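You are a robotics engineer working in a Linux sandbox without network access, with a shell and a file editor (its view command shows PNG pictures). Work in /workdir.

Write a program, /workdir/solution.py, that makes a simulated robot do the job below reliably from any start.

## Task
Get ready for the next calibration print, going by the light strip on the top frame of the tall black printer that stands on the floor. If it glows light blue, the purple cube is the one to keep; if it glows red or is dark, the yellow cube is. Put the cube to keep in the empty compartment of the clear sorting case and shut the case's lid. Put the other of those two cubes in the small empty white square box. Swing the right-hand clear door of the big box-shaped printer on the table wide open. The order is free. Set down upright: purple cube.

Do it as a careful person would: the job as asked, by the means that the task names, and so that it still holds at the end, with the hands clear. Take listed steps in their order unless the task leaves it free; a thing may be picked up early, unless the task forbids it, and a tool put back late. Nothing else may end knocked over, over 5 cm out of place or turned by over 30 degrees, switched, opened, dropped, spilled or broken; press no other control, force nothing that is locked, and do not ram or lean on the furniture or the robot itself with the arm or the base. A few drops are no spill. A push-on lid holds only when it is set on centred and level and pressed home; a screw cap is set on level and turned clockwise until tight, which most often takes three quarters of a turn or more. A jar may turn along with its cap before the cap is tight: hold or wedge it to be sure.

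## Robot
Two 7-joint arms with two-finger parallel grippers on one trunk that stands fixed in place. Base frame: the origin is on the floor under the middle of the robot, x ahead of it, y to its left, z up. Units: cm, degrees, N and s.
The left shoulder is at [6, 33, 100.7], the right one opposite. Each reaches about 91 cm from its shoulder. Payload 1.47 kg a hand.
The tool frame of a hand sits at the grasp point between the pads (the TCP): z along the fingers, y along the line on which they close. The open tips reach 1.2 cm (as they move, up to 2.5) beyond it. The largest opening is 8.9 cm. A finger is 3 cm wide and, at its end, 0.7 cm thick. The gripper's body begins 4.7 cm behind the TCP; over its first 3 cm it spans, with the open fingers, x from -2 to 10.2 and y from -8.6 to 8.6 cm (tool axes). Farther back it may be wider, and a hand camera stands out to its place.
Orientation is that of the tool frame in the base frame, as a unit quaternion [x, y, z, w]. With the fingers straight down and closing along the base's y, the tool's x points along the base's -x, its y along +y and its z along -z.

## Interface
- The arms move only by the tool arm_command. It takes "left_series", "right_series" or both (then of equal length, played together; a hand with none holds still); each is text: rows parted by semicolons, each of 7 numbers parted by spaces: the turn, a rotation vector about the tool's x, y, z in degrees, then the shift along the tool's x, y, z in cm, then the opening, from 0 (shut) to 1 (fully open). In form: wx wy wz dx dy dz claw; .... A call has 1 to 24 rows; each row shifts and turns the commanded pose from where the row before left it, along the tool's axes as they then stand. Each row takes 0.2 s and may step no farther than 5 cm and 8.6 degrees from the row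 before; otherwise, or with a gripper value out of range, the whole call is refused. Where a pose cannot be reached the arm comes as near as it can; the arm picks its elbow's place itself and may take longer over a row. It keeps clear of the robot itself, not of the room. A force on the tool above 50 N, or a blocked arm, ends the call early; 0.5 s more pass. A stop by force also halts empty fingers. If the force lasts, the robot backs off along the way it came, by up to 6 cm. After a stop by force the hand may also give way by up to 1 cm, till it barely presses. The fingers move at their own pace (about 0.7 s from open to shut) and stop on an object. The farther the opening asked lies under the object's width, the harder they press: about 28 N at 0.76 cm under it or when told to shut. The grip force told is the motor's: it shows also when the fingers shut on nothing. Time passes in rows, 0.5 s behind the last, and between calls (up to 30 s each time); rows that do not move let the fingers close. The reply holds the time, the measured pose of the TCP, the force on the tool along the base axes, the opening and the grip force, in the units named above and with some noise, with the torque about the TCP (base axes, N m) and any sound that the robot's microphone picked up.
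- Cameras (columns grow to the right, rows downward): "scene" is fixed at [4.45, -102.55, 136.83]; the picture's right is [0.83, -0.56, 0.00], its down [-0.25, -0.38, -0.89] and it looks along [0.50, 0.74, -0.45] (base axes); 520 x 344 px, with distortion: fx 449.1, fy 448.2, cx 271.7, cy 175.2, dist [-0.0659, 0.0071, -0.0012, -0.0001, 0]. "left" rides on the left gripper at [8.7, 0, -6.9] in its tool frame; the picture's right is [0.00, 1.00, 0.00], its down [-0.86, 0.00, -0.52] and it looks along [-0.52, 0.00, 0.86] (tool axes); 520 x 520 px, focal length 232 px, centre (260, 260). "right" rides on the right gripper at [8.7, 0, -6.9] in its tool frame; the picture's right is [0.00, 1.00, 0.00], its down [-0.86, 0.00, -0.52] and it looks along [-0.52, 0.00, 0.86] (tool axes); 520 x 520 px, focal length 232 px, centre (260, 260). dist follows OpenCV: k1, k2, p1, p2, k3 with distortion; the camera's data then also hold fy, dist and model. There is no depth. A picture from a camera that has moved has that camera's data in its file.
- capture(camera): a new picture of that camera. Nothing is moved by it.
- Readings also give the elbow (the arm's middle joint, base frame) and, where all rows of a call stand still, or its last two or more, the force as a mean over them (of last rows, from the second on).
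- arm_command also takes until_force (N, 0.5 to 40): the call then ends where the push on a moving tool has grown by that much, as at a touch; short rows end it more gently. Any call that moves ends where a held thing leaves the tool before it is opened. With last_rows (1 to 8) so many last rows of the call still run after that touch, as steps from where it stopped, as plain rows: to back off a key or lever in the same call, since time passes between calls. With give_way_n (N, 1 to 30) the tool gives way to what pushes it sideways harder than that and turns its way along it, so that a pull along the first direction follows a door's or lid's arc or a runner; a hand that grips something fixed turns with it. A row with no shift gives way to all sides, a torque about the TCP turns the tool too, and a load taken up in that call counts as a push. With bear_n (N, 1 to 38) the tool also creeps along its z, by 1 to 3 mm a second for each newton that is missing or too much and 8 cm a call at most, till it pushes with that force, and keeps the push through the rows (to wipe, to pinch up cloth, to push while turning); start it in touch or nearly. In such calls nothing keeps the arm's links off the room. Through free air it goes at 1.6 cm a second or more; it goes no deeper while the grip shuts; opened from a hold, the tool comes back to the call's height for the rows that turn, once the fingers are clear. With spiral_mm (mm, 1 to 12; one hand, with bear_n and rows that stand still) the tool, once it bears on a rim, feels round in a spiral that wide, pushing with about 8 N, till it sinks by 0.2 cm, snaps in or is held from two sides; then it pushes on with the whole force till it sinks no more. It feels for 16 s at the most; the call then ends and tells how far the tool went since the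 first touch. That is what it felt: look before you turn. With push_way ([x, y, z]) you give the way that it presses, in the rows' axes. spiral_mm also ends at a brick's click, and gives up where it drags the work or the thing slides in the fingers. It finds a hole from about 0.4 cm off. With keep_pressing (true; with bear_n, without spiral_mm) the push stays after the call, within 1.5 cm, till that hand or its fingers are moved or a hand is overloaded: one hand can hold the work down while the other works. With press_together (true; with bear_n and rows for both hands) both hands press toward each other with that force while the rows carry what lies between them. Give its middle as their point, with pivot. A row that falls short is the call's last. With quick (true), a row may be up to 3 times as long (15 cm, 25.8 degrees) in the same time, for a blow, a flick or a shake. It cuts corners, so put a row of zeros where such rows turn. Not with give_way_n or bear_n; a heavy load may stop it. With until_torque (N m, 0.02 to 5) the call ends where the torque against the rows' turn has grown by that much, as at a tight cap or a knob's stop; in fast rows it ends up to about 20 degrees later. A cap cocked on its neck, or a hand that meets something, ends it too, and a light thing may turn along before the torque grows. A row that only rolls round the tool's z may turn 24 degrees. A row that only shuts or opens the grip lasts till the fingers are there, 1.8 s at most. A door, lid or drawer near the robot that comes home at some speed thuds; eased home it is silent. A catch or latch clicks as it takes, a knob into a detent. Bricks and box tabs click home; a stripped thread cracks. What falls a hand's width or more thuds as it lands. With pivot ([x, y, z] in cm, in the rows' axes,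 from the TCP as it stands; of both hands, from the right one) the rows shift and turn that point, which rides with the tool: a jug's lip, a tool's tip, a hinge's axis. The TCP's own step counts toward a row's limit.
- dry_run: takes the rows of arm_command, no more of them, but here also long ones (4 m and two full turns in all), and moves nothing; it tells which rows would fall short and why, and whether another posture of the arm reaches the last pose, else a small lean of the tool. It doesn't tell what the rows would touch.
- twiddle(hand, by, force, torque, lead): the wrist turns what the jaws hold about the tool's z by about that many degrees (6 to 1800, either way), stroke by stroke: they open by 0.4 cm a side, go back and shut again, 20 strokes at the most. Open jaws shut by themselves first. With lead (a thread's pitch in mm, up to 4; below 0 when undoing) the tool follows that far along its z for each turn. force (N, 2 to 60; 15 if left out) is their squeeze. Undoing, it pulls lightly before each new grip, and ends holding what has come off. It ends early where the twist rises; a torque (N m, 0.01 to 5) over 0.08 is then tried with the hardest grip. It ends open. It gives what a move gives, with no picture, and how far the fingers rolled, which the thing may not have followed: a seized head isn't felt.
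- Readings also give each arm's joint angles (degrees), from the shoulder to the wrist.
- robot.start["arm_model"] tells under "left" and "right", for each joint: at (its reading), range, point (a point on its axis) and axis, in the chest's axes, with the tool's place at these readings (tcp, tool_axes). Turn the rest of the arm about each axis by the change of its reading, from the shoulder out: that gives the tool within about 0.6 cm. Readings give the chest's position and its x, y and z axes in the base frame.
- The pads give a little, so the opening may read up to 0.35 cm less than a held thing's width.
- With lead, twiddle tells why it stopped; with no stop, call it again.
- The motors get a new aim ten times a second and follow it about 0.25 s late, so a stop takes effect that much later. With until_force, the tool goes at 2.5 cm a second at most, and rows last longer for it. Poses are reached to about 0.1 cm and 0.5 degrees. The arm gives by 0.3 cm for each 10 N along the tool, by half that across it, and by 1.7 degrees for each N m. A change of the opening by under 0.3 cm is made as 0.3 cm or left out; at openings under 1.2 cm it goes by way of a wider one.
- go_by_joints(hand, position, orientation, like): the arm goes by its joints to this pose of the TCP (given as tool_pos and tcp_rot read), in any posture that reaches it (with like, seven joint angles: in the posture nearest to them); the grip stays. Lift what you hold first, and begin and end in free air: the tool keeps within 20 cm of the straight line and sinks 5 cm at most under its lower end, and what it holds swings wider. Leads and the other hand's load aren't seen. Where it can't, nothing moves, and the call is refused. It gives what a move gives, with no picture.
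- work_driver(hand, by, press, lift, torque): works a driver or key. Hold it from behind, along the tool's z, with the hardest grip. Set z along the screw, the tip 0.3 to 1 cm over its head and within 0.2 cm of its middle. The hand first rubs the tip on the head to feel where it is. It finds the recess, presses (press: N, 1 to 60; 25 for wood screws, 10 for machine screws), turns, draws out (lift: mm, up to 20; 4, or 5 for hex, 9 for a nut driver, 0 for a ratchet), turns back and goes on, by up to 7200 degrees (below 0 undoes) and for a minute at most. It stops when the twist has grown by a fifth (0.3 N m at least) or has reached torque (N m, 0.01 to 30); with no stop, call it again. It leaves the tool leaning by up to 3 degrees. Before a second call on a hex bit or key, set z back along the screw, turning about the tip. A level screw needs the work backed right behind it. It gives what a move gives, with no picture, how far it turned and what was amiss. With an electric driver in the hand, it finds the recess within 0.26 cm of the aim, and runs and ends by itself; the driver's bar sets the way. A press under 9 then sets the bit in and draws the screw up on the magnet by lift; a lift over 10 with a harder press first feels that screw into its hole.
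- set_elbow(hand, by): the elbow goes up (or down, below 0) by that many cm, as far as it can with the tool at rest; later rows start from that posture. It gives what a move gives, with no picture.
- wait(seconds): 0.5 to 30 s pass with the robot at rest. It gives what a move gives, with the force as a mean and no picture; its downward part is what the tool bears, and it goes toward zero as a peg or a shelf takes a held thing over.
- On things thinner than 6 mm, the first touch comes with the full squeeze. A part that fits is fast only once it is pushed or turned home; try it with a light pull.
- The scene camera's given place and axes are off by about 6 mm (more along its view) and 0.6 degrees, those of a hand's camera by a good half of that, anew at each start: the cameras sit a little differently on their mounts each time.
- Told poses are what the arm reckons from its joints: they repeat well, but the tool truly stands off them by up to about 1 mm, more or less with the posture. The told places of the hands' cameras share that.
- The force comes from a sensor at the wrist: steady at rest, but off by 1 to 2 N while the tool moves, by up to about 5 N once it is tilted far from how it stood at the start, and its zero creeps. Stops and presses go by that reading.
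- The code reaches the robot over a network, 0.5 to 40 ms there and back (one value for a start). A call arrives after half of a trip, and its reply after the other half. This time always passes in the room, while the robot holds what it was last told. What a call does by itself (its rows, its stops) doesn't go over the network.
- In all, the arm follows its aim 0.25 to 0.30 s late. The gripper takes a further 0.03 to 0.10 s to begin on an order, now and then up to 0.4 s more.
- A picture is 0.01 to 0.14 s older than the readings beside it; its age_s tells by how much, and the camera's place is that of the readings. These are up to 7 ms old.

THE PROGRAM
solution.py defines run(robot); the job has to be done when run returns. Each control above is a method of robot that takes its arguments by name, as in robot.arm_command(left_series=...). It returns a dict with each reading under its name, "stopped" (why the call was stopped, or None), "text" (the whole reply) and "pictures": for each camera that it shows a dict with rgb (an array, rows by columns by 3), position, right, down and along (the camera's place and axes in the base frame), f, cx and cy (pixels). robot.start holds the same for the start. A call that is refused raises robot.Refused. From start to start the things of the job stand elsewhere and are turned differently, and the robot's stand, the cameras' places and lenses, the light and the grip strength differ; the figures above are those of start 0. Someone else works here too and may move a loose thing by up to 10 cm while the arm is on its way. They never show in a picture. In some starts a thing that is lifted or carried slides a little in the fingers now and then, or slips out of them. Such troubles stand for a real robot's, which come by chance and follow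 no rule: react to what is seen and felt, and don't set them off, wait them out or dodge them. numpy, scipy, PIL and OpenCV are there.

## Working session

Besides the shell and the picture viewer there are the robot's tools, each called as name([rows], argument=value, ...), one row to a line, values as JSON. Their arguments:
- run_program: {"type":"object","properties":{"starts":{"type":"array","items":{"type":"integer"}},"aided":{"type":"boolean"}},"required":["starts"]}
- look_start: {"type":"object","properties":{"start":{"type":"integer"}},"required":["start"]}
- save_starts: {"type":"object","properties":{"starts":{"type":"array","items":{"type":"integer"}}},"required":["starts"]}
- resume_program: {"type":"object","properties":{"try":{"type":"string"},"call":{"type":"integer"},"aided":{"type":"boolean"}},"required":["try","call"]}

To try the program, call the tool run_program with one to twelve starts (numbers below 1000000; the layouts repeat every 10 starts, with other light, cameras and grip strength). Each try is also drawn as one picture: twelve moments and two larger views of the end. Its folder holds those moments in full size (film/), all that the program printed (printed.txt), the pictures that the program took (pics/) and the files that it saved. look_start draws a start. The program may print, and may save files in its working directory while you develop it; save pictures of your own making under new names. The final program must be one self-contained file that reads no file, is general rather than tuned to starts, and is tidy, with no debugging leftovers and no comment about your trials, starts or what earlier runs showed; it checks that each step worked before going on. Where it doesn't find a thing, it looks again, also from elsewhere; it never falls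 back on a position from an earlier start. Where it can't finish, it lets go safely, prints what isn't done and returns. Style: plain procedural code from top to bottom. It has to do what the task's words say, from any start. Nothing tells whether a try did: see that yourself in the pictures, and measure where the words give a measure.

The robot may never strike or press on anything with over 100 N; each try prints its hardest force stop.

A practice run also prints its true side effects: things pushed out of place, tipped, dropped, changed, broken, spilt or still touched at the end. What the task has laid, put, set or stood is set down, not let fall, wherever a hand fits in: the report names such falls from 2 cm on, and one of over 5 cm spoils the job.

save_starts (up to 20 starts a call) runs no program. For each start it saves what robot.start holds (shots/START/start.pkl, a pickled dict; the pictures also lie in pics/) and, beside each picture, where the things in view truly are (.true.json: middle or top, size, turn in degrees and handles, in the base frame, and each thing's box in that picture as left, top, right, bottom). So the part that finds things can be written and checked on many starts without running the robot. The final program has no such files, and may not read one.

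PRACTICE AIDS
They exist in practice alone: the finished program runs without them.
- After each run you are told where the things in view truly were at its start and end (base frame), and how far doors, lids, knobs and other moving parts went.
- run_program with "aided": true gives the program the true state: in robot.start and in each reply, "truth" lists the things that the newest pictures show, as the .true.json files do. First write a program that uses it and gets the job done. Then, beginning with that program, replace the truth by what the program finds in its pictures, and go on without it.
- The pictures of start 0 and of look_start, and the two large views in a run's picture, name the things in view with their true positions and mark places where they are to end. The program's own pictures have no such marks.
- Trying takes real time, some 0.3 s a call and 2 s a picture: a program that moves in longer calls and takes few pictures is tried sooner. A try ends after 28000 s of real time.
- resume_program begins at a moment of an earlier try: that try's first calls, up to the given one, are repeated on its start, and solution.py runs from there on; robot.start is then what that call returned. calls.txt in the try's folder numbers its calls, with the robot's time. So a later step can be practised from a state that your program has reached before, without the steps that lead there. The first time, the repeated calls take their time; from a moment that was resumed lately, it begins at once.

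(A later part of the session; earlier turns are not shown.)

View /workdir/v/a.png

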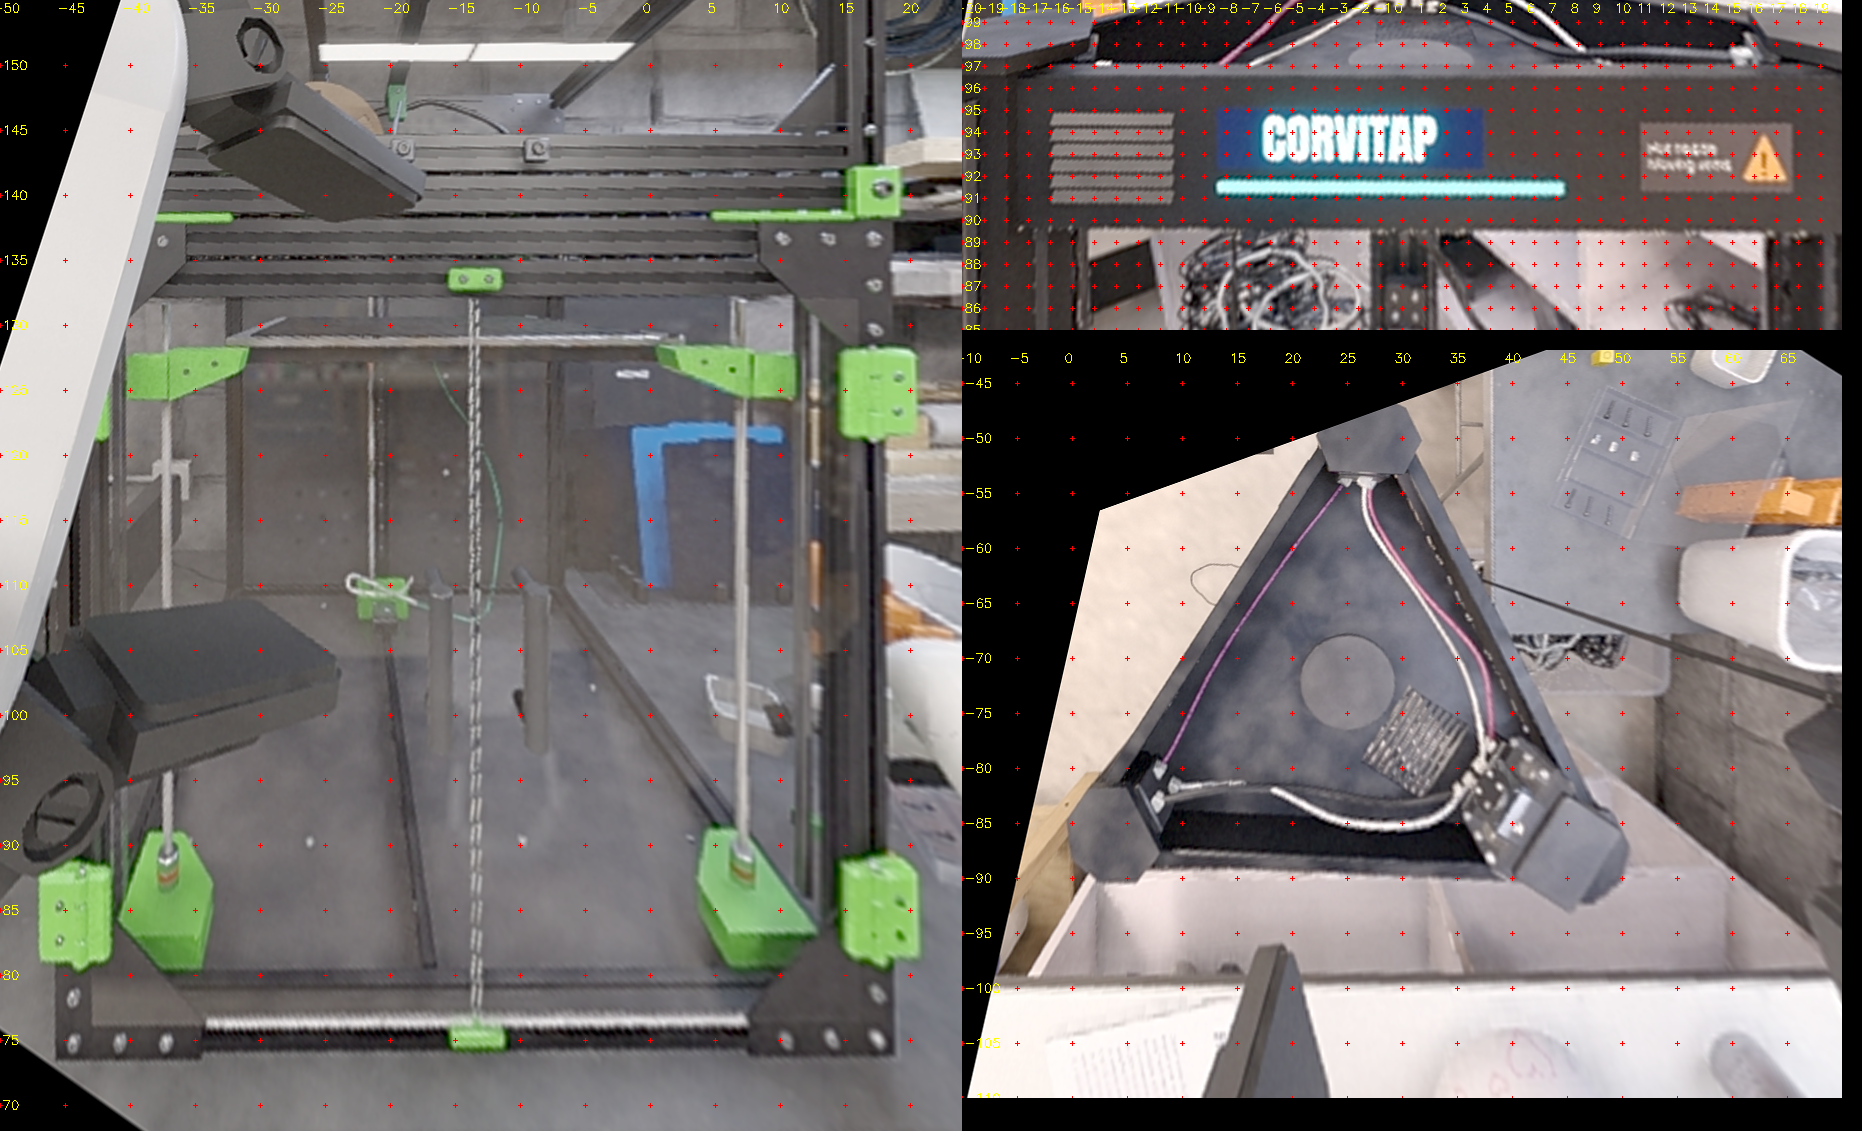

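View /workdir/v/b.png

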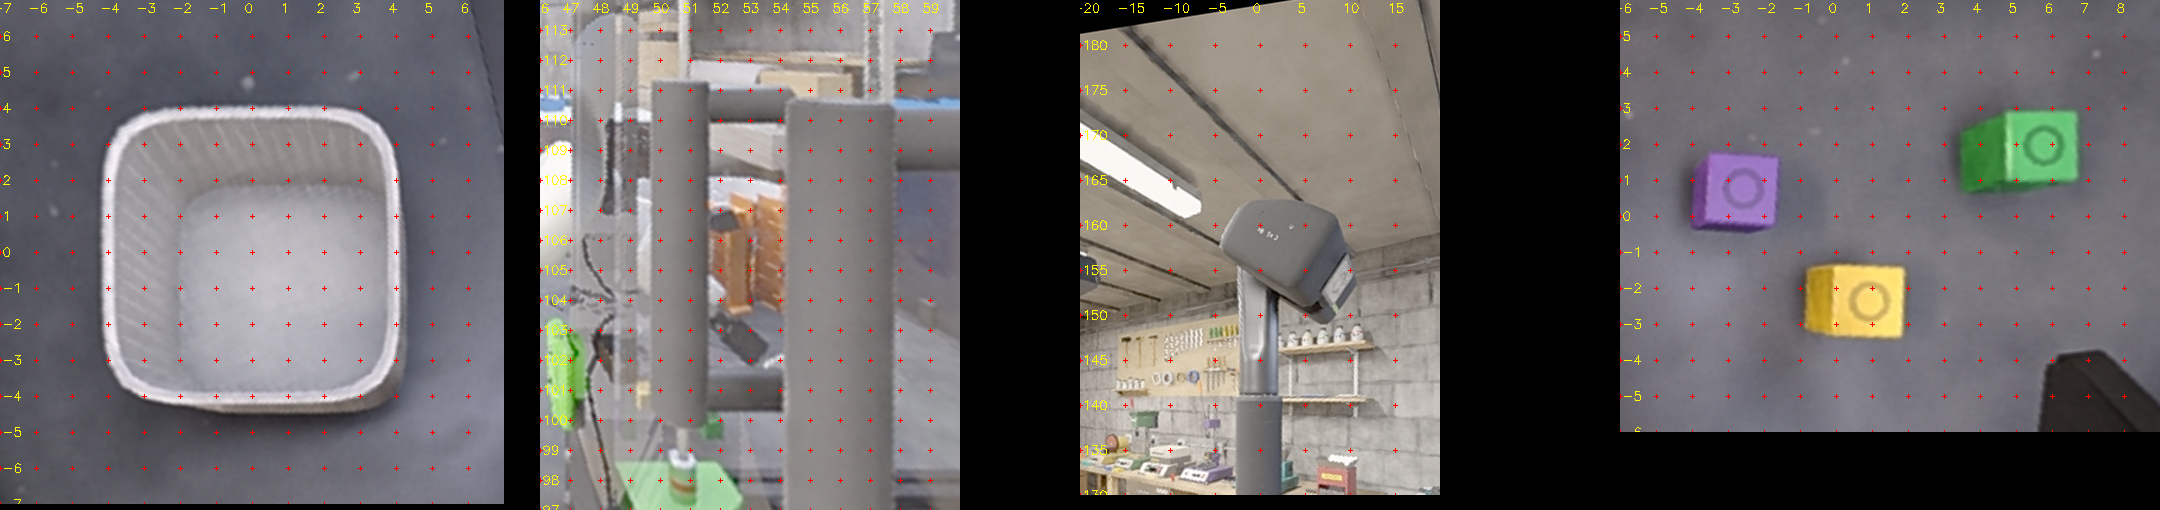

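```bash
cd /workdir && ls -la . parts runs && cat parts/10_head.py parts/20_arm.py
```

```text
.:
total 108
drwxr-xr-x  8 agent agent  4096 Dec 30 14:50 .
drwxr-xr-x 22 root  root   4096 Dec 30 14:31 ..
-rw-r--r--  1 agent agent  2471 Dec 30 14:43 body.py
-rw-r--r--  1 agent agent   917 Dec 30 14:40 kin.py
-rw-r--r--  1 agent agent   720 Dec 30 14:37 mont.py
drwxr-xr-x  2 agent agent  4096 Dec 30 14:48 parts
drwxr-xr-x  2 agent agent  4096 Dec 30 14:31 pics
drwxr-xr-x  5 agent agent  4096 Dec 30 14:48 runs
drwxr-xr-x 22 agent agent  4096 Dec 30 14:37 shots
-rw-r--r--  1 agent agent 27355 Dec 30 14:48 solution.py
drwxr-xr-x  3 agent agent  4096 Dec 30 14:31 start0
-rw-r--r--  1 agent agent   882 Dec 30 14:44 t1.py
-rw-r--r--  1 agent agent  1304 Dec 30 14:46 t2.py
-rw-r--r--  1 agent agent   680 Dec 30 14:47 t3.py
-rw-r--r--  1 agent agent  1359 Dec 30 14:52 t4.py
-rw-r--r--  1 agent agent  4608 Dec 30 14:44 tl.py
drwxr-xr-x  2 agent agent  4096 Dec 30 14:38 v
-rw-r--r--  1 agent agent   841 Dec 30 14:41 x1.py
-rw-r--r--  1 agent agent  1080 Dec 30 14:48 x2.py
-rw-r--r--  1 agent agent  3073 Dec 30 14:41 xlib.py

parts:
total 44
drwxr-xr-x 2 agent agent 4096 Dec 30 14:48 .
drwxr-xr-x 8 agent agent 4096 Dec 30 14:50 ..
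-rw-r--r-- 1 agent agent 2090 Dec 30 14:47 10_head.py
-rw-r--r-- 1 agent agent 7420 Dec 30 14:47 20_arm.py
-rw-r--r-- 1 agent agent 6846 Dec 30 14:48 30_room.py
-rw-r--r-- 1 agent agent 8420 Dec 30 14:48 40_move.py
-rw-r--r-- 1 agent agent 1499 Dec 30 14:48 dev.py

runs:
total 20
drwxr-xr-x 5 agent agent 4096 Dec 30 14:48 .
drwxr-xr-x 8 agent agent 4096 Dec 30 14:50 ..
drwxr-xr-x 3 agent agent 4096 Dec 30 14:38 002_start2
drwxr-xr-x 4 agent agent 4096 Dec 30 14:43 003_start1
drwxr-xr-x 4 agent agent 4096 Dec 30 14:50 004_start0
"""Sort two test cubes by the delta printer's light strip, shut the sorting case, open the box printer's door.

Units are cm, degrees and N. "Room" coordinates are tied to the box printer and are found from the pictures.
"""
import cv2
import numpy as np
from scipy.optimize import minimize
from scipy.spatial.transform import Rotation

HANDS = ("left", "right")
UP = np.array([0.0, 0.0, 1.0])
RNG = np.random.default_rng(0)

NOW = {}     # the robot's latest readings
WORLD = {}   # what has been found so far: the room's pose, the cubes, the box, the case, the door


class Trouble(Exception):
    """A step that could not be carried out."""


def unit(v):
    v = np.asarray(v, float)
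    return v / np.linalg.norm(v, axis=-1, keepdims=True)


def turn(axis, angle):
    """Rotation matrices about one axis, for one angle or an array of them."""
    x, y, z = axis
    k = np.array([[0, -z, y], [z, 0, -x], [-y, x, 0]], float)
    a = np.radians(np.asarray(angle, float))[..., None, None]
    return np.eye(3) + np.sin(a) * k + (1 - np.cos(a)) * (k @ k)


def about_z(angle):
    return turn((0, 0, 1), angle)


def about_y(angle):
    return turn((0, 1, 0), angle)


def rotate(rot, v):
    return (rot @ np.asarray(v, float)[..., None])[..., 0]


def flip(rot):
    return np.swapaxes(rot, -1, -2)


def turn_between(a, b):
    """Rotation vectors (radians, base axes) that take orientations a to b."""
    return Rotation.from_matrix(b @ flip(a)).as_rotvec()


def grid(*ranges):
    """All combinations of the given values, one array for each range."""
    return [g.ravel() for g in np.meshgrid(*[np.asarray(r, float) for r in ranges], indexing="ij")]


def wrap(angle, period=360.0):
    return (angle + period / 2) % period - period / 2


def pointing(heading, tilt, flipped=0):
    """Tool with level jaws, leaning by tilt from straight down so that its fingers point along heading.

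    The camera is on the lower side; flipped puts it on the upper side.
    """
    return about_z(heading) @ about_y(180 - np.asarray(tilt, float)) @ about_z(180 * np.asarray(flipped, float))


# ---------------------------------------------------------------- the arms' geometry

# Right arm stretched upright, measured from its shoulder. The left arm is its mirror image.
JOINT_AXES = [(0, 0, 1), (0, 1, 0)] * 3 + [(0, 0, 1)]
JOINT_POINTS = np.array([[0, 0, 0], [0, 0, 0], [0, 0, 29.3], [5.25, 0, 29.3],
                         [-2.5, 0, 63.55], [-2.5, 0, 63.55], [-10.1, 0, 73.25]])
TCP_POINT = np.array([-10.1, 0, 88.23])
JOINT_SIGNS = {"left": np.array([-1, 1, -1, 1, -1, 1, -1]), "right": np.ones(7)}
JOINT_LOW = np.array([-170, -112, -170, 25, -170, -90, -170])
JOINT_HIGH = np.array([170, 114, 170, 172, 170, 172, 170])
JOINT_LEVERS = np.radians([60, 70, 45, 55, 24, 28, 11])   # cm of sweep for each degree

# Link, two end points, radius.
LINK_SHAPES = [
    (0, (0, 0, -24), (0, 0, -12), 5.2),
    (1, (0, 0, -8), (0, 0, 0), 5.3), (1, (0, 3.5, 0), (0, 7.2, 0), 5.3),
    (2, (0, 7.6, 4), (0, 7.2, 12.5), 5.2), (2, (0, 3.5, 12.5), (0, 0, 12.5), 5.0), (2, (0, 0, 16), (0, 0, 20), 4.5),
    (3, (1, 0, 24), (5.25, 2.2, 29.3), 4.8), (3, (5.25, -2, 29.3), (5.25, -6.3, 29.3), 5.0),
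    (4, (2.5, -6.5, 33), (-2.5, -6.2, 38.5), 4.8), (4, (-2.5, -3, 38.5), (-2.5, 0, 38.5), 4.6),
    (5, (-2.5, 0, 42), (-2.5, 0, 49), 4.4), (5, (-2.5, -2.5, 52.5), (-2.5, -5, 57), 3.9),
    (5, (-2.5, -5, 60.3), (-2.5, -4.8, 63.55), 3.9),
    (6, (-2.5, -1, 63.55), (-2.5, 2.2, 63.55), 4.0), (6, (-6.3, 1, 63.7), (-6.3, 1, 66.5), 4.2),
    (6, (-10.1, 0, 63.3), (-10.1, 0, 72.5), 4.2)]
# Gripper body and camera as balls in the tool frame.
HAND_BALLS = [(0, 2, -12.8, 3.8), (0, -2, -12.8, 3.8), (0, 2.3, -9.8, 3.5), (0, -2.3, -9.8, 3.5),
              (0, 3, -7, 2.8), (0, 0, -7, 2.8), (0, -3, -7, 2.8), (0, 4.6, -15.7, 1.5), (0, -4.6, -15.7, 1.5),
              (-4.5, 0, -9.2, 2.5), (9.2, 0, -7.5, 2.2), (6.5, 0, -9.3, 1.3), (4.5, 0, -10.5, 1.3)]
FULL_OPENING = 8.9


def shoulder(hand):
    return np.array([6.0, 33.0 if hand == "left" else -33.0, NOW["chest position"][2]])


def link_frames(hand, q):
    """Frames of links 0 to 7 for rows of joint angles. The last one is the tool frame."""
    q = np.atleast_2d(q) * JOINT_SIGNS[hand]
    rots, places = [np.broadcast_to(np.eye(3), (len(q), 3, 3))], [np.broadcast_to(shoulder(hand), (len(q), 3))]
    for axis, point, angle in zip(JOINT_AXES, JOINT_POINTS, q.T):
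        rot = rots[-1] @ turn(axis, angle)
        places.append(places[-1] + rots[-1] @ point - rot @ point)
        rots.append(rot)
    places[7] = places[7] + rots[7] @ TCP_POINT
    rots[7] = rots[7] * [-1, -1, 1]
    return rots, places


def tool_pose(hand, q):
    rots, places = link_frames(hand, q)
    return places[7], rots[7]


def postures(hand, pos, rot, step=5.0):
    """Joint angles that reach the given tool poses, and the index of the pose that each row reaches."""
    pos, rot = np.reshape(pos, (-1, 3)), np.reshape(rot, (-1, 3, 3))
    index, q7 = grid(range(len(pos)), np.arange(-168, 169, step))
    index, q7 = index.astype(int), q7 + RNG.uniform(-step / 2, step / 2, len(q7))
    rot6 = (rot * [-1, -1, 1])[index] @ about_z(-q7)
    span = pos[index] + rot6 @ (JOINT_POINTS[5] - TCP_POINT) - shoulder(hand)
    upper, fore = JOINT_POINTS[3], JOINT_POINTS[4] - JOINT_POINTS[3]
    bend = ((span ** 2).sum(1) - upper @ upper - fore @ fore) / (2 * np.linalg.norm(upper) * np.linalg.norm(fore))
    q4 = np.degrees(np.arccos(np.clip(bend, -1, 1)) + np.arccos(unit(upper) @ unit(fore)))
    local = about_y(-q4) @ upper + fore
    wrist_axis = rot6[:, :, 1]
    across = span - wrist_axis * (span * wrist_axis).sum(1, keepdims=True)
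    share = local[:, 2] / (np.linalg.norm(across, axis=1) + 1e-9)
    keep = (abs(bend) < 1) & (abs(share) < 1)
    index, q7, q4, rot6, span, local, wrist_axis, across, share = (
        a[keep] for a in (index, q7, q4, rot6, span, local, wrist_axis, across, share))
    found = []
    for side in (1, -1):
        aside = side * np.sqrt(1 - share ** 2)[:, None] * np.cross(wrist_axis, unit(across))
        z4 = share[:, None] * unit(across) + aside
        x4 = (span - local[:, 2:] * z4) / local[:, :1]
        rot4 = np.stack([x4, np.cross(z4, x4), z4], axis=-1)
        a, b = rot4 @ about_y(-q4), flip(rot4) @ rot6
        q5, q6 = np.arctan2(-b[:, 0, 1], b[:, 1, 1]), np.arctan2(-b[:, 2, 0], b[:, 2, 2])
        for lean in (1, -1):
            q1, q3 = np.arctan2(lean * a[:, 1, 2], lean * a[:, 0, 2]), np.arctan2(lean * a[:, 2, 1], -lean * a[:, 2, 0])
            q2 = lean * np.arccos(np.clip(a[:, 2, 2], -1, 1))
            found.append(np.degrees(np.c_[q1, q2, q3, np.radians(q4), q5, q6, np.radians(q7)]))
    q, index = np.concatenate(found) * JOINT_SIGNS[hand], np.tile(index, 4)
    keep = slack(q) > 0
    return q[keep], index[keep]


def slack(q):
    """Degrees to the nearest joint limit."""
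    return np.minimum(q - JOINT_LOW, JOINT_HIGH - q).min(-1)


def follow(hand, q, pos, rot):
    """The postures that the least joint motion leads to at nearby tool poses, and how far these are missed."""
    q = np.array(np.atleast_2d(q), float)
    for last in (False, False, False, True):
        rots, places = link_frames(hand, q)
        error = np.c_[pos - places[7], 20 * turn_between(rots[7], rot)]
        if last:
            return q, np.linalg.norm(error, axis=1)
        axes = np.stack([rots[j] @ JOINT_AXES[j] * JOINT_SIGNS[hand][j] for j in range(7)], axis=1)
        arms = np.stack([places[7] - places[j] - rots[j] @ JOINT_POINTS[j] for j in range(7)], axis=1)
        jac = np.concatenate([np.cross(axes, arms), 20 * axes], axis=2)
        change = np.degrees(rotate(jac, np.linalg.solve(flip(jac) @ jac + 0.5 * np.eye(6), error[..., None])[..., 0]))
        q = np.clip(q + change / np.maximum(1, abs(change).max(1, keepdims=True) / 12), JOINT_LOW, JOINT_HIGH)


def tip_reach(opening):
    """How far the fingertips stand beyond the TCP: the linkage carries them outward as they close."""
    return float(np.interp(opening, [0, 2, 4, 6, 7.5, 8.9], [2.5, 2.47, 2.33, 2.02, 1.67, 1.2]))


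def hand_balls(opening):
    """Balls round the gripper in the tool frame, and which of them belong to the fingers' pads."""
    half, tip = opening / 2, tip_reach(opening)
    links = [(0, s * y, z, r) for s in (1, -1) for y, z, r in
             [(half + 1.1, tip - 4.3, 1.5), (3.2 + 0.75 * half, tip - 6.2, 1.5), (5.6 + 0.4 * half, -6.6, 1.3)]]
    pads = [(x, s * (half + r), tip - back, r + 0.05) for s in (1, -1) for x in (-1.1, 0, 1.1)
            for back, r in [(0.35, 0.35), (1.6, 0.55), (2.8, 0.6)]]
    balls = np.array(HAND_BALLS + links + pads, float)
    return balls, np.arange(len(balls)) >= len(balls) - len(pads)


def arm_balls(hand, q, opening):
    """Middles (postures x balls x 3), radii and link numbers of the balls round an arm. The pads count as link 8."""
    rots, places = link_frames(hand, q)
    mirror = [1, -1 if hand == "left" else 1, 1]
    middles, radii, links = [], [], []
    for link, a, b, radius in LINK_SHAPES:
        points = np.linspace(a, b, 2 + int(np.linalg.norm(np.subtract(a, b)) / 4.3)) * mirror
        middles.append(points @ flip(rots[link]) + places[link][:, None])
        radii += [radius] * len(points)
        links += [link] * len(points)
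    balls, pads = hand_balls(opening)
    middles.append(balls[:, :3] @ flip(rots[7]) + places[7][:, None])
    return np.concatenate(middles, axis=1).astype(np.float32), np.r_[radii, balls[:, 3]], np.r_[links, 7 + pads]
```

```bash
cd /workdir && cat parts/30_room.py parts/40_move.py parts/dev.py x2.py
```

```text
# ---------------------------------------------------------------- what is in the way

TABLE_TOP = 72.0
# Furniture in room coordinates: low corner, high corner.
FURNITURE = {
    "table": ((49.3, -78, 60), (125, 200, TABLE_TOP)),
    "printer": ((53.8, -20.1, 72), (118.5, 47, 174)),
    "right hinges": ((52.6, -19.8, 80), (54, -14, 129)),
    "left hinges": ((52.6, 41, 80), (54, 46.6, 129)),
    "top flap": ((51.5, -20, 134), (54, 47, 150)),
    "left handle": ((49.7, 15.9, 99), (54, 17.7, 112.5)),
    "bins": ((79.3, -58, 72), (113, -51.5, 86)),
    "tub": ((79.5, -82, 72), (114, -56.5, 86)),
    "boards": ((112, -75, 72), (125, -20, 135)),
    "socket bar": ((46.5, -73, 111), (54, -64.5, 138)),
    "socket cable": ((49.3, -70.3, 138), (51.8, -67.8, 220)),
    "cord": ((47.3, -67.6, 0), (49.5, -65.4, 113)),
    "shelves": ((0, -160, 0), (125, -93, 135)),
    "ceiling": ((-200, -200, 205), (200, 200, 220))}
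DELTA_POSTS = np.array([[26.8, -49.9], [4.6, -85.5], [46.5, -87.0]])
DELTA_TOP = 98.0
# The robot's own stand, in the base frame.
STAND = {"plate": ((-17, -45, 68), (17.5, 45, 74)), "mast": ((-13.5, -3.5, 74), (-6.5, 3.5, 170))}

DOOR_HINGE = np.array([53.5, -16.9, 0.0])
DOOR_WIDTH, DOOR_BOTTOM, DOOR_TOP, DOOR_STOP = 30.4, 74.5, 133.0, 120.0
DOOR_INSET = 0.6                             # from the hinge line back to the pane's middle
HANDLE = np.array([-2.9, 26.9, 105.8])       # middle of the bar, from the hinge line of the shut door

CUBE_SIZE = 2.0
BOX_WIDTH, BOX_HEIGHT = 8.4, 3.5
# The case's frame: origin on the table under the middle of the hinge, x toward the front, y along the hinge.
CASE_DEPTH, CASE_LENGTH, CASE_HEIGHT, CASE_FLOOR = 13.0, 20.0, 2.4, 0.3


def in_room(points):
    """Room coordinates to base coordinates."""
    return np.asarray(points, float) @ about_z(WORLD["room"][2]).T + [*WORLD["room"][:2], 0]


def to_room(points):
    return (np.asarray(points, float) - [*WORLD["room"][:2], 0]) @ about_z(WORLD["room"][2])


def block(origin, rot, low, high):
    """A box given by two corners in a frame, as middle, axes and half sizes."""
    return origin + rotate(rot, np.add(low, high) / 2), rot, np.subtract(high, low) / 2


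def door_frame(angle):
    return WORLD["hinge"], about_z(WORLD["room"][2] + np.asarray(angle, float))


def door_blocks(angle):
    frame = door_frame(angle)
    return {"door": block(*frame, (DOOR_INSET - 0.3, 0, DOOR_BOTTOM), (DOOR_INSET + 0.3, DOOR_WIDTH, DOOR_TOP)),
            "handle": block(*frame, HANDLE - [0.8, 0.8, 6.7], HANDLE + [3.2, 0.8, 6.7])}


def thing_frame(name):
    x, y, yaw = WORLD[name]
    return np.array([x, y, TABLE_TOP]), about_z(yaw)


def lid_frame(angle):
    origin, rot = thing_frame("case")
    return origin + CASE_HEIGHT * UP, rot @ about_y(-np.asarray(angle, float))


def lid_block(angle):
    return block(*lid_frame(angle), (0, -CASE_LENGTH / 2, 0), (CASE_DEPTH + 0.3, CASE_LENGTH / 2, 0.3))


def obstacles():
    """Everything known to be in the way, by name, as blocks in the base frame."""
    room = in_room([0, 0, 0]), about_z(WORLD["room"][2])
    found = {name: block(*room, *corners) for name, corners in FURNITURE.items()}
    found.update({name: block(np.zeros(3), np.eye(3), *corners) for name, corners in STAND.items()})
    for k in range(3):
        a, b = DELTA_POSTS[k], DELTA_POSTS[(k + 1) % 3]
        frame = in_room([*a, 0]), room[1] @ about_z(np.degrees(np.arctan2(*(b - a)[::-1])))
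        length = np.linalg.norm(b - a)
        found[f"delta side {k}"] = block(*frame, (-3.5, -4.3, 0), (length + 3.5, 4.3, DELTA_TOP))
    found["delta middle"] = block(*room, (14, -90, 0), (42, -64, DELTA_TOP + 2))
    found.update(door_blocks(WORLD["door"]))
    for name in ("purple", "yellow", "green"):
        if name in WORLD:
            found[name] = block(*thing_frame(name), (-1, -1, 0), (1, 1, CUBE_SIZE + 0.1))
    if "box" in WORLD:
        half = BOX_WIDTH / 2
        found["box"] = block(*thing_frame("box"), (-half, -half, 0), (half, half, BOX_HEIGHT))
    if "case" in WORLD:
        half = CASE_LENGTH / 2
        found["case"] = block(*thing_frame("case"), (0, -half, 0), (CASE_DEPTH, half, CASE_HEIGHT))
        found["lid"] = lid_block(WORLD["lid"])
    return found


def block_gap(middles, radii, middle, rot, half):
    """Gaps between balls (postures x balls) and one block, which may stand differently for each posture."""
    middle, rot, half = (np.asarray(a, np.float32) for a in (middle, rot, half))
    local = abs((middles - middle[..., None, :]) @ rot) - half
    outside = np.maximum(local, 0)
    return np.sqrt(np.einsum("...i,...i", outside, outside)) - radii.astype(np.float32)


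def ball_gaps(a, a_radii, b, b_radii):
    square = (a * a).sum(-1)[..., None] + (b * b).sum(-1)[..., None, :] - 2 * a @ flip(b)
    return np.sqrt(np.maximum(square, 0)) - (a_radii[:, None] + b_radii).astype(np.float32)


def clearance(hand, q, opening=None, without=(), touching=(), close=False, extra=()):
    """The least gap between an arm and everything else, for rows of joint angles.

    Obstacles named in without are left out, and those in touching are left out for the pads. extra holds more
    blocks. close credits the gripper with some room, as its place is known far better than the elbow's.
    """
    opening = NOW[hand + "_opening"] if opening is None else opening
    middles, radii, links = arm_balls(hand, q, opening)
    credit = (np.where(links == 8, 1.7, np.where(links == 7, 0.8, 0)) * close).astype(np.float32)
    low, high = middles.min((0, 1)), middles.max((0, 1))
    least = np.full(len(middles), 10.0)
    for name, shape in [*obstacles().items(), *(("extra", shape) for shape in extra)]:
        middle, rot, half = shape
        reach = abs(rot) @ half + 12
        if name in without or np.any((middle + reach < low) | (middle - reach > high)):
            continue
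        use = (links > (1 if name in STAND else 0)) & ((links < 8) | (name not in touching))
        least = np.minimum(least, (block_gap(middles[:, use], radii[use], *shape) + credit[use]).min(1))
    near, far = links <= 5, (links >= 3) & (links <= 7)
    apart = (links[far][None] - links[near][:, None] >= 3) | ((links[near] == 5)[:, None] & (links[far] == 7))
    own = ball_gaps(middles[:, near], radii[near], middles[:, far], radii[far])
    least = np.minimum(least, own[:, apart].min(1) + 2.0)
    if "other arm" not in without:
        other = HANDS[1 - HANDS.index(hand)]
        theirs, their_radii, their_links = arm_balls(other, joints(other), NOW[other + "_opening"])
        use = np.all((theirs[0] > low - 16) & (theirs[0] < high + 16), axis=1) & (their_links < 8)
        if use.any():
            gaps = ball_gaps(middles[:, links > 0], radii[links > 0], theirs[0, use], their_radii[use])
            least = np.minimum(least, gaps.min((1, 2)) - 1.0)
    return least


# ---------------------------------------------------------------- moving

TRAVEL_GAP = 3.0


def order(robot, control, **arguments):
    """Use one of the robot's controls and keep its readings."""
    try:
        reply = getattr(robot, control)(**arguments)
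    except robot.Refused as why:
        raise Trouble(f"{control} was refused: {why}")
    NOW.update(reply)
    return reply


def joints(hand):
    return np.array(NOW[hand + "_joint angles"], float)


def hand_pose(hand):
    return np.array(NOW[hand + "_tool_pos"], float), Rotation.from_quat(NOW[hand + "_tcp_rot"]).as_matrix()


def sweep(a, b):
    """Roughly how far, in cm, the arm's parts travel between two postures."""
    return np.linalg.norm((np.asarray(b) - a) * JOINT_LEVERS, axis=-1)


def between(a, b):
    return np.linspace(a, b, 2 + int(sweep(a, b) / 1.5))


def plan_path(hand, goal, **scene):
    """Postures from the present one to the goal, with clear straight joint moves between them."""
    ends = np.array([joints(hand), goal])
    end_gaps = clearance(hand, ends, **scene)

    def clear_part(a, b, gap):
        q = between(a, b)
        need = np.minimum(gap, (end_gaps - 0.3 + 0.04 * sweep(q[:, None], ends)).min(1))
        good = np.cumprod(clearance(hand, q, **scene) >= need).astype(bool)
        return q[good], good[-1]

    for gap in (TRAVEL_GAP, 0.6 * TRAVEL_GAP):
        path = list(ends) if clear_part(*ends, gap)[1] else grow_trees(ends, lambda a, b: clear_part(a, b, gap))
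        if path is not None:
            break
    else:
        raise Trouble(f"no clear way for the {hand} arm")
    for _ in range(60 if len(path) > 2 else 0):
        dense = [(k, q) for k in range(len(path) - 1) for q in between(path[k], path[k + 1])]
        (i, a), (j, b) = (dense[n] for n in sorted(RNG.integers(len(dense), size=2)))
        if i < j and clear_part(a, b, gap)[1]:
            path = path[:i + 1] + [a, b] + path[j + 1:]
    short = [0]
    while short[-1] < len(path) - 1:
        start = short[-1]
        short.append(next((k for k in range(len(path) - 1, start + 1, -1) if clear_part(path[start], path[k], gap)[1]),
                          start + 1))
    return [path[k] for k in short]


def grow_trees(ends, clear_part):
    """Grow a tree of postures from each end until the two meet."""
    trees = [[(end, None)] for end in ends]

    def extend(tree, target):
        parent = int(sweep(np.array([node for node, _ in tree]), target).argmin())
        q, whole = clear_part(tree[parent][0], target)
        for node in ([*q[8:-1:8], q[-1]] if whole else q[4:-2:8]):
            tree.append((node, parent))
            parent = len(tree) - 1
        return whole

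    def branch(tree):
        nodes, k = [], len(tree) - 1
        while k is not None:
            nodes.append(tree[k][0])
            k = tree[k][1]
        return nodes

    for attempt in range(900):
        one, other = trees[attempt % 2], trees[1 - attempt % 2]
        size = len(one)
        around = one[RNG.integers(size)][0] if attempt % 3 else ends.mean(0)
        extend(one, np.clip(around + RNG.normal(0, RNG.choice([12, 30, 60]), 7), JOINT_LOW, JOINT_HIGH))
        if len(one) > size and extend(other, one[-1][0]):
            return branch(trees[0])[::-1] + branch(trees[1])[1:]
    return None


def travel(robot, hand, goal, **scene):
    """Bring an arm to a posture through free air."""
    for _ in range(6):
        path = plan_path(hand, goal, **scene)
        stops = [q for a, b in zip(path, path[1:])
                 for q in np.linspace(a, b, 2 + int(max(sweep(a, b) / 26, abs(b - a).max() / 45)))[1:]]
        for k, q in enumerate(stops):
            pos, rot = tool_pose(hand, q)
            reply = order(robot, "go_by_joints", hand=hand, position=pos[0].tolist(),
                          orientation=Rotation.from_matrix(rot[0]).as_quat().tolist(), like=q.tolist())
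            if reply["stopped"]:
                raise Trouble(f"the {hand} arm was stopped on its way: {reply['stopped']}")
            if k == len(stops) - 1:
                return
            planned = clearance(hand, between(q, stops[k + 1]), **scene).min()
            if clearance(hand, between(joints(hand), stops[k + 1]), **scene).min() < min(planned - 0.7, 1.5):
                break
    raise Trouble(f"the {hand} arm keeps straying from its way")


def glide(start_pos, start_rot, pos, rot, step=1.5):
    """Poses along a straight move, the start left out."""
    spin = turn_between(start_rot, rot)
    count = int(max(np.linalg.norm(pos - start_pos) / step, np.degrees(np.linalg.norm(spin)) / min(7, 4 * step))) + 1
    shares = np.arange(1, count + 1)[:, None] / count
    return start_pos + shares * (pos - start_pos), Rotation.from_rotvec(shares * spin).as_matrix() @ start_rot


def run_poses(robot, hand, places, rots, opening, **options):
    """Lead the tool through a list of poses, one row each. Returns the reply of the last call."""
    for first in range(0, len(places), 24):
        pos, rot = hand_pose(hand)
        rows = []
        for next_pos, next_rot in zip(places[first:first + 24], rots[first:first + 24]):
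            spin = Rotation.from_matrix(rot.T @ next_rot).as_rotvec(degrees=True)
            rows.append(" ".join(f"{v:.4f}" for v in (*spin, *rot.T @ (next_pos - pos), opening / FULL_OPENING)))
            pos, rot = next_pos, next_rot
        reply = order(robot, "arm_command", **{hand + "_series": "; ".join(rows)}, **options)
        if reply["stopped"]:
            break
    return reply


def move(robot, hand, pos, rot, opening, step=1.5, **options):
    return run_poses(robot, hand, *glide(*hand_pose(hand), pos, rot, step), opening, **options)


def set_opening(robot, hand, opening):
    return order(robot, "arm_command", **{hand + "_series": f"0 0 0 0 0 0 {opening / FULL_OPENING:.4f}"})


def merit(hand, q, gap, enough=3.5):
    """How good postures are to go to: roomy, near, and away from joint limits and singular postures."""
    return (np.minimum(gap, enough) - 0.012 * sweep(joints(hand), q) - 0.06 * np.maximum(0, 15 - slack(q))
            - 0.06 * np.maximum(0, 12 - abs(q[:, 1])) - 0.04 * np.maximum(0, 15 - abs(q[:, 5])))


def some(count, limit):
    return np.sort(RNG.permutation(count)[:limit])


# ---------------------------------------------------------------- aiming a hand camera

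CAMERA_PLACE = np.array([8.7, 0, -6.9])
CAMERA_SIGHT = unit([-0.38, 0, 0.925])   # a line of sight that passes between the fingers' tips and the picture's top


def viewpoint(hand, target, toward_eye, distances, spread):
    """The best posture for a hand's camera to see the target from within spread degrees of a direction."""
    count = 1500
    aside = unit(np.cross(toward_eye, RNG.normal(size=(count, 3))))
    off = np.radians(spread) * np.sqrt(RNG.uniform(size=(count, 1)))
    sight = -(np.cos(off) * unit(toward_eye) + np.sin(off) * aside)
    distance = RNG.uniform(*distances, size=(count, 1))
    right = unit(np.cross(sight, RNG.normal(size=(count, 3))))
    in_tool = np.stack([[0, 1, 0], np.cross(CAMERA_SIGHT, [0, 1, 0]), CAMERA_SIGHT], axis=-1)
    rot = np.stack([right, np.cross(sight, right), sight], axis=-1) @ in_tool.T
    q, index = postures(hand, target - distance * sight - rot @ CAMERA_PLACE, rot, step=12)
    if not len(q):
        return None, -np.inf
    cost = np.degrees(off[index, 0]) / spread + (distance[index, 0] - distances[0]) / np.ptp(distances)
    pick = np.argsort(0.5 * cost - merit(hand, q, 0) + RNG.uniform(0, 1.5, len(q)))[:2500]
    q, cost = q[pick], cost[pick]
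    gap = clearance(hand, q)
    score = np.where(gap > 2.0, merit(hand, q, gap) - 0.5 * cost, -np.inf)
    return q[score.argmax()], score.max()


def picture(robot, camera):
    return robot.capture(camera=camera)["pictures"][camera]


def look(robot, hands, target, toward_eye, distances, spread=15):
    """Take a picture of the target with whichever of the hands gets there best."""
    for wider in (1, 2):
        choices = [viewpoint(hand, target, toward_eye, (distances[0], distances[1] * (0.6 + 0.4 * wider)), spread * wider)
                   for hand in hands]
        best = int(np.argmax([score for _, score in choices]))
        if np.isfinite(choices[best][1]):
            travel(robot, hands[best], choices[best][0])
            return picture(robot, hands[best])
    raise Trouble("no camera can be brought to where it is needed")


import time as _time
np.set_printoptions(precision=2,suppress=True,linewidth=170)
_order=order
def order(robot,control,**a):
    h=a.get('hand') or ('left' if 'left_series' in a else 'right')
    q0=joints(h)
    r=_order(robot,control,**a)
    x=''
    if control=='go_by_joints': x='err %.1f gap %.1f'%(abs(joints(h)-a['like']).max(),clearance(h,joints(h))[0])
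    if control=='arm_command': x='rows %d %s'%(a[h+'_series'].count(';')+1,{k:v for k,v in a.items() if 'series' not in k})
    extra=[l for l in r['text'].split('\n') if not any(l.startswith(k) for k in('time','left_','right_','chest','left joints','right joints'))]
    print('  t=%.1f'%NOW['time'],control[:3],h[0],'p',NOW[h+'_tool_pos'],'q',np.round(joints(h)).astype(int),'F',NOW[h+'_contact_force'],'o',NOW[h+'_opening'],'g',NOW[h+'_gripper_force'],x,r['stopped'] or '',extra or '')
    return r
def truth_world(robot):
    T={}
    for t in robot.start['truth']:
        n=t['name']
        if n=='test cube': n='purple' if t['size'][2]>2.05 else 'yellow'
        T[n]=t
    ax=T['sorting case lid']['axis'];yaw=round((np.degrees(np.arctan2(ax[1],ax[0]))-66)/5)*5
    o=np.array(T['cube printer right door']['pivot'])-about_z(yaw)@DOOR_HINGE
    WORLD.update(room=(o[0],o[1],yaw),door=0.,lid=100.)
    WORLD['hinge']=in_room(DOOR_HINGE)
    for a,b in(('purple','purple'),('yellow','yellow'),('box','mould box')):
        WORLD[a]=(*T[b]['centre'][:2],T[b]['yaw'])
    WORLD['case']=(*T['sorting case lid']['pivot'][:2],yaw+156)
def run(robot):
    NOW.update(robot.start);truth_world(robot);print(WORLD)
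    t=_time.process_time()
    R=about_z(WORLD['room'][2])
    def L(tag,*a,**k):
        print(tag,_time.process_time()-t);look(robot,*a,**k)
    L('strip',['right'],in_room([13.4,-65,91]),R@[-0.8,0.5,0.6],(25,35))
    L('delta',['right'],in_room([35,-75,95]),R@[-0.3,0.5,1],(40,60))
    L('table',['right'],in_room([75,-40,72]),R@[-0.5,0,1],(35,45))
    L('case',['right'],in_room([68,-48.5,73]),R@[-0.3,0.1,1],(18,24))
    L('case2',['right'],in_room([68,-48.5,73]),R@[-0.1,0.5,1],(18,24))
    L('case3',['right'],in_room([72,-50,78]),R@[-1,0.2,0.6],(22,28))
    L('cubes',['right'],np.array([*WORLD['purple'][:2],73]),R@[-0.3,-0.2,1],(16,20))
    L('box',['right'],np.array([*WORLD['box'][:2],73]),R@[-0.5,-0.2,1],(18,24))
    L('handle',['left'],in_room([50.6,10,105.8]),R@[-1,0.3,0.3],(20,26))
    L('handle2',['left'],in_room([50.6,10,105.8]),R@[-0.5,1,0.3],(20,26))
    L('front',['left'],in_room([54,5,120]),R@[-1,0.4,0.3],(45,60))
    L('mast',['left'],np.array([-10,0,140]),[0.6,1,0],(40,60))
```

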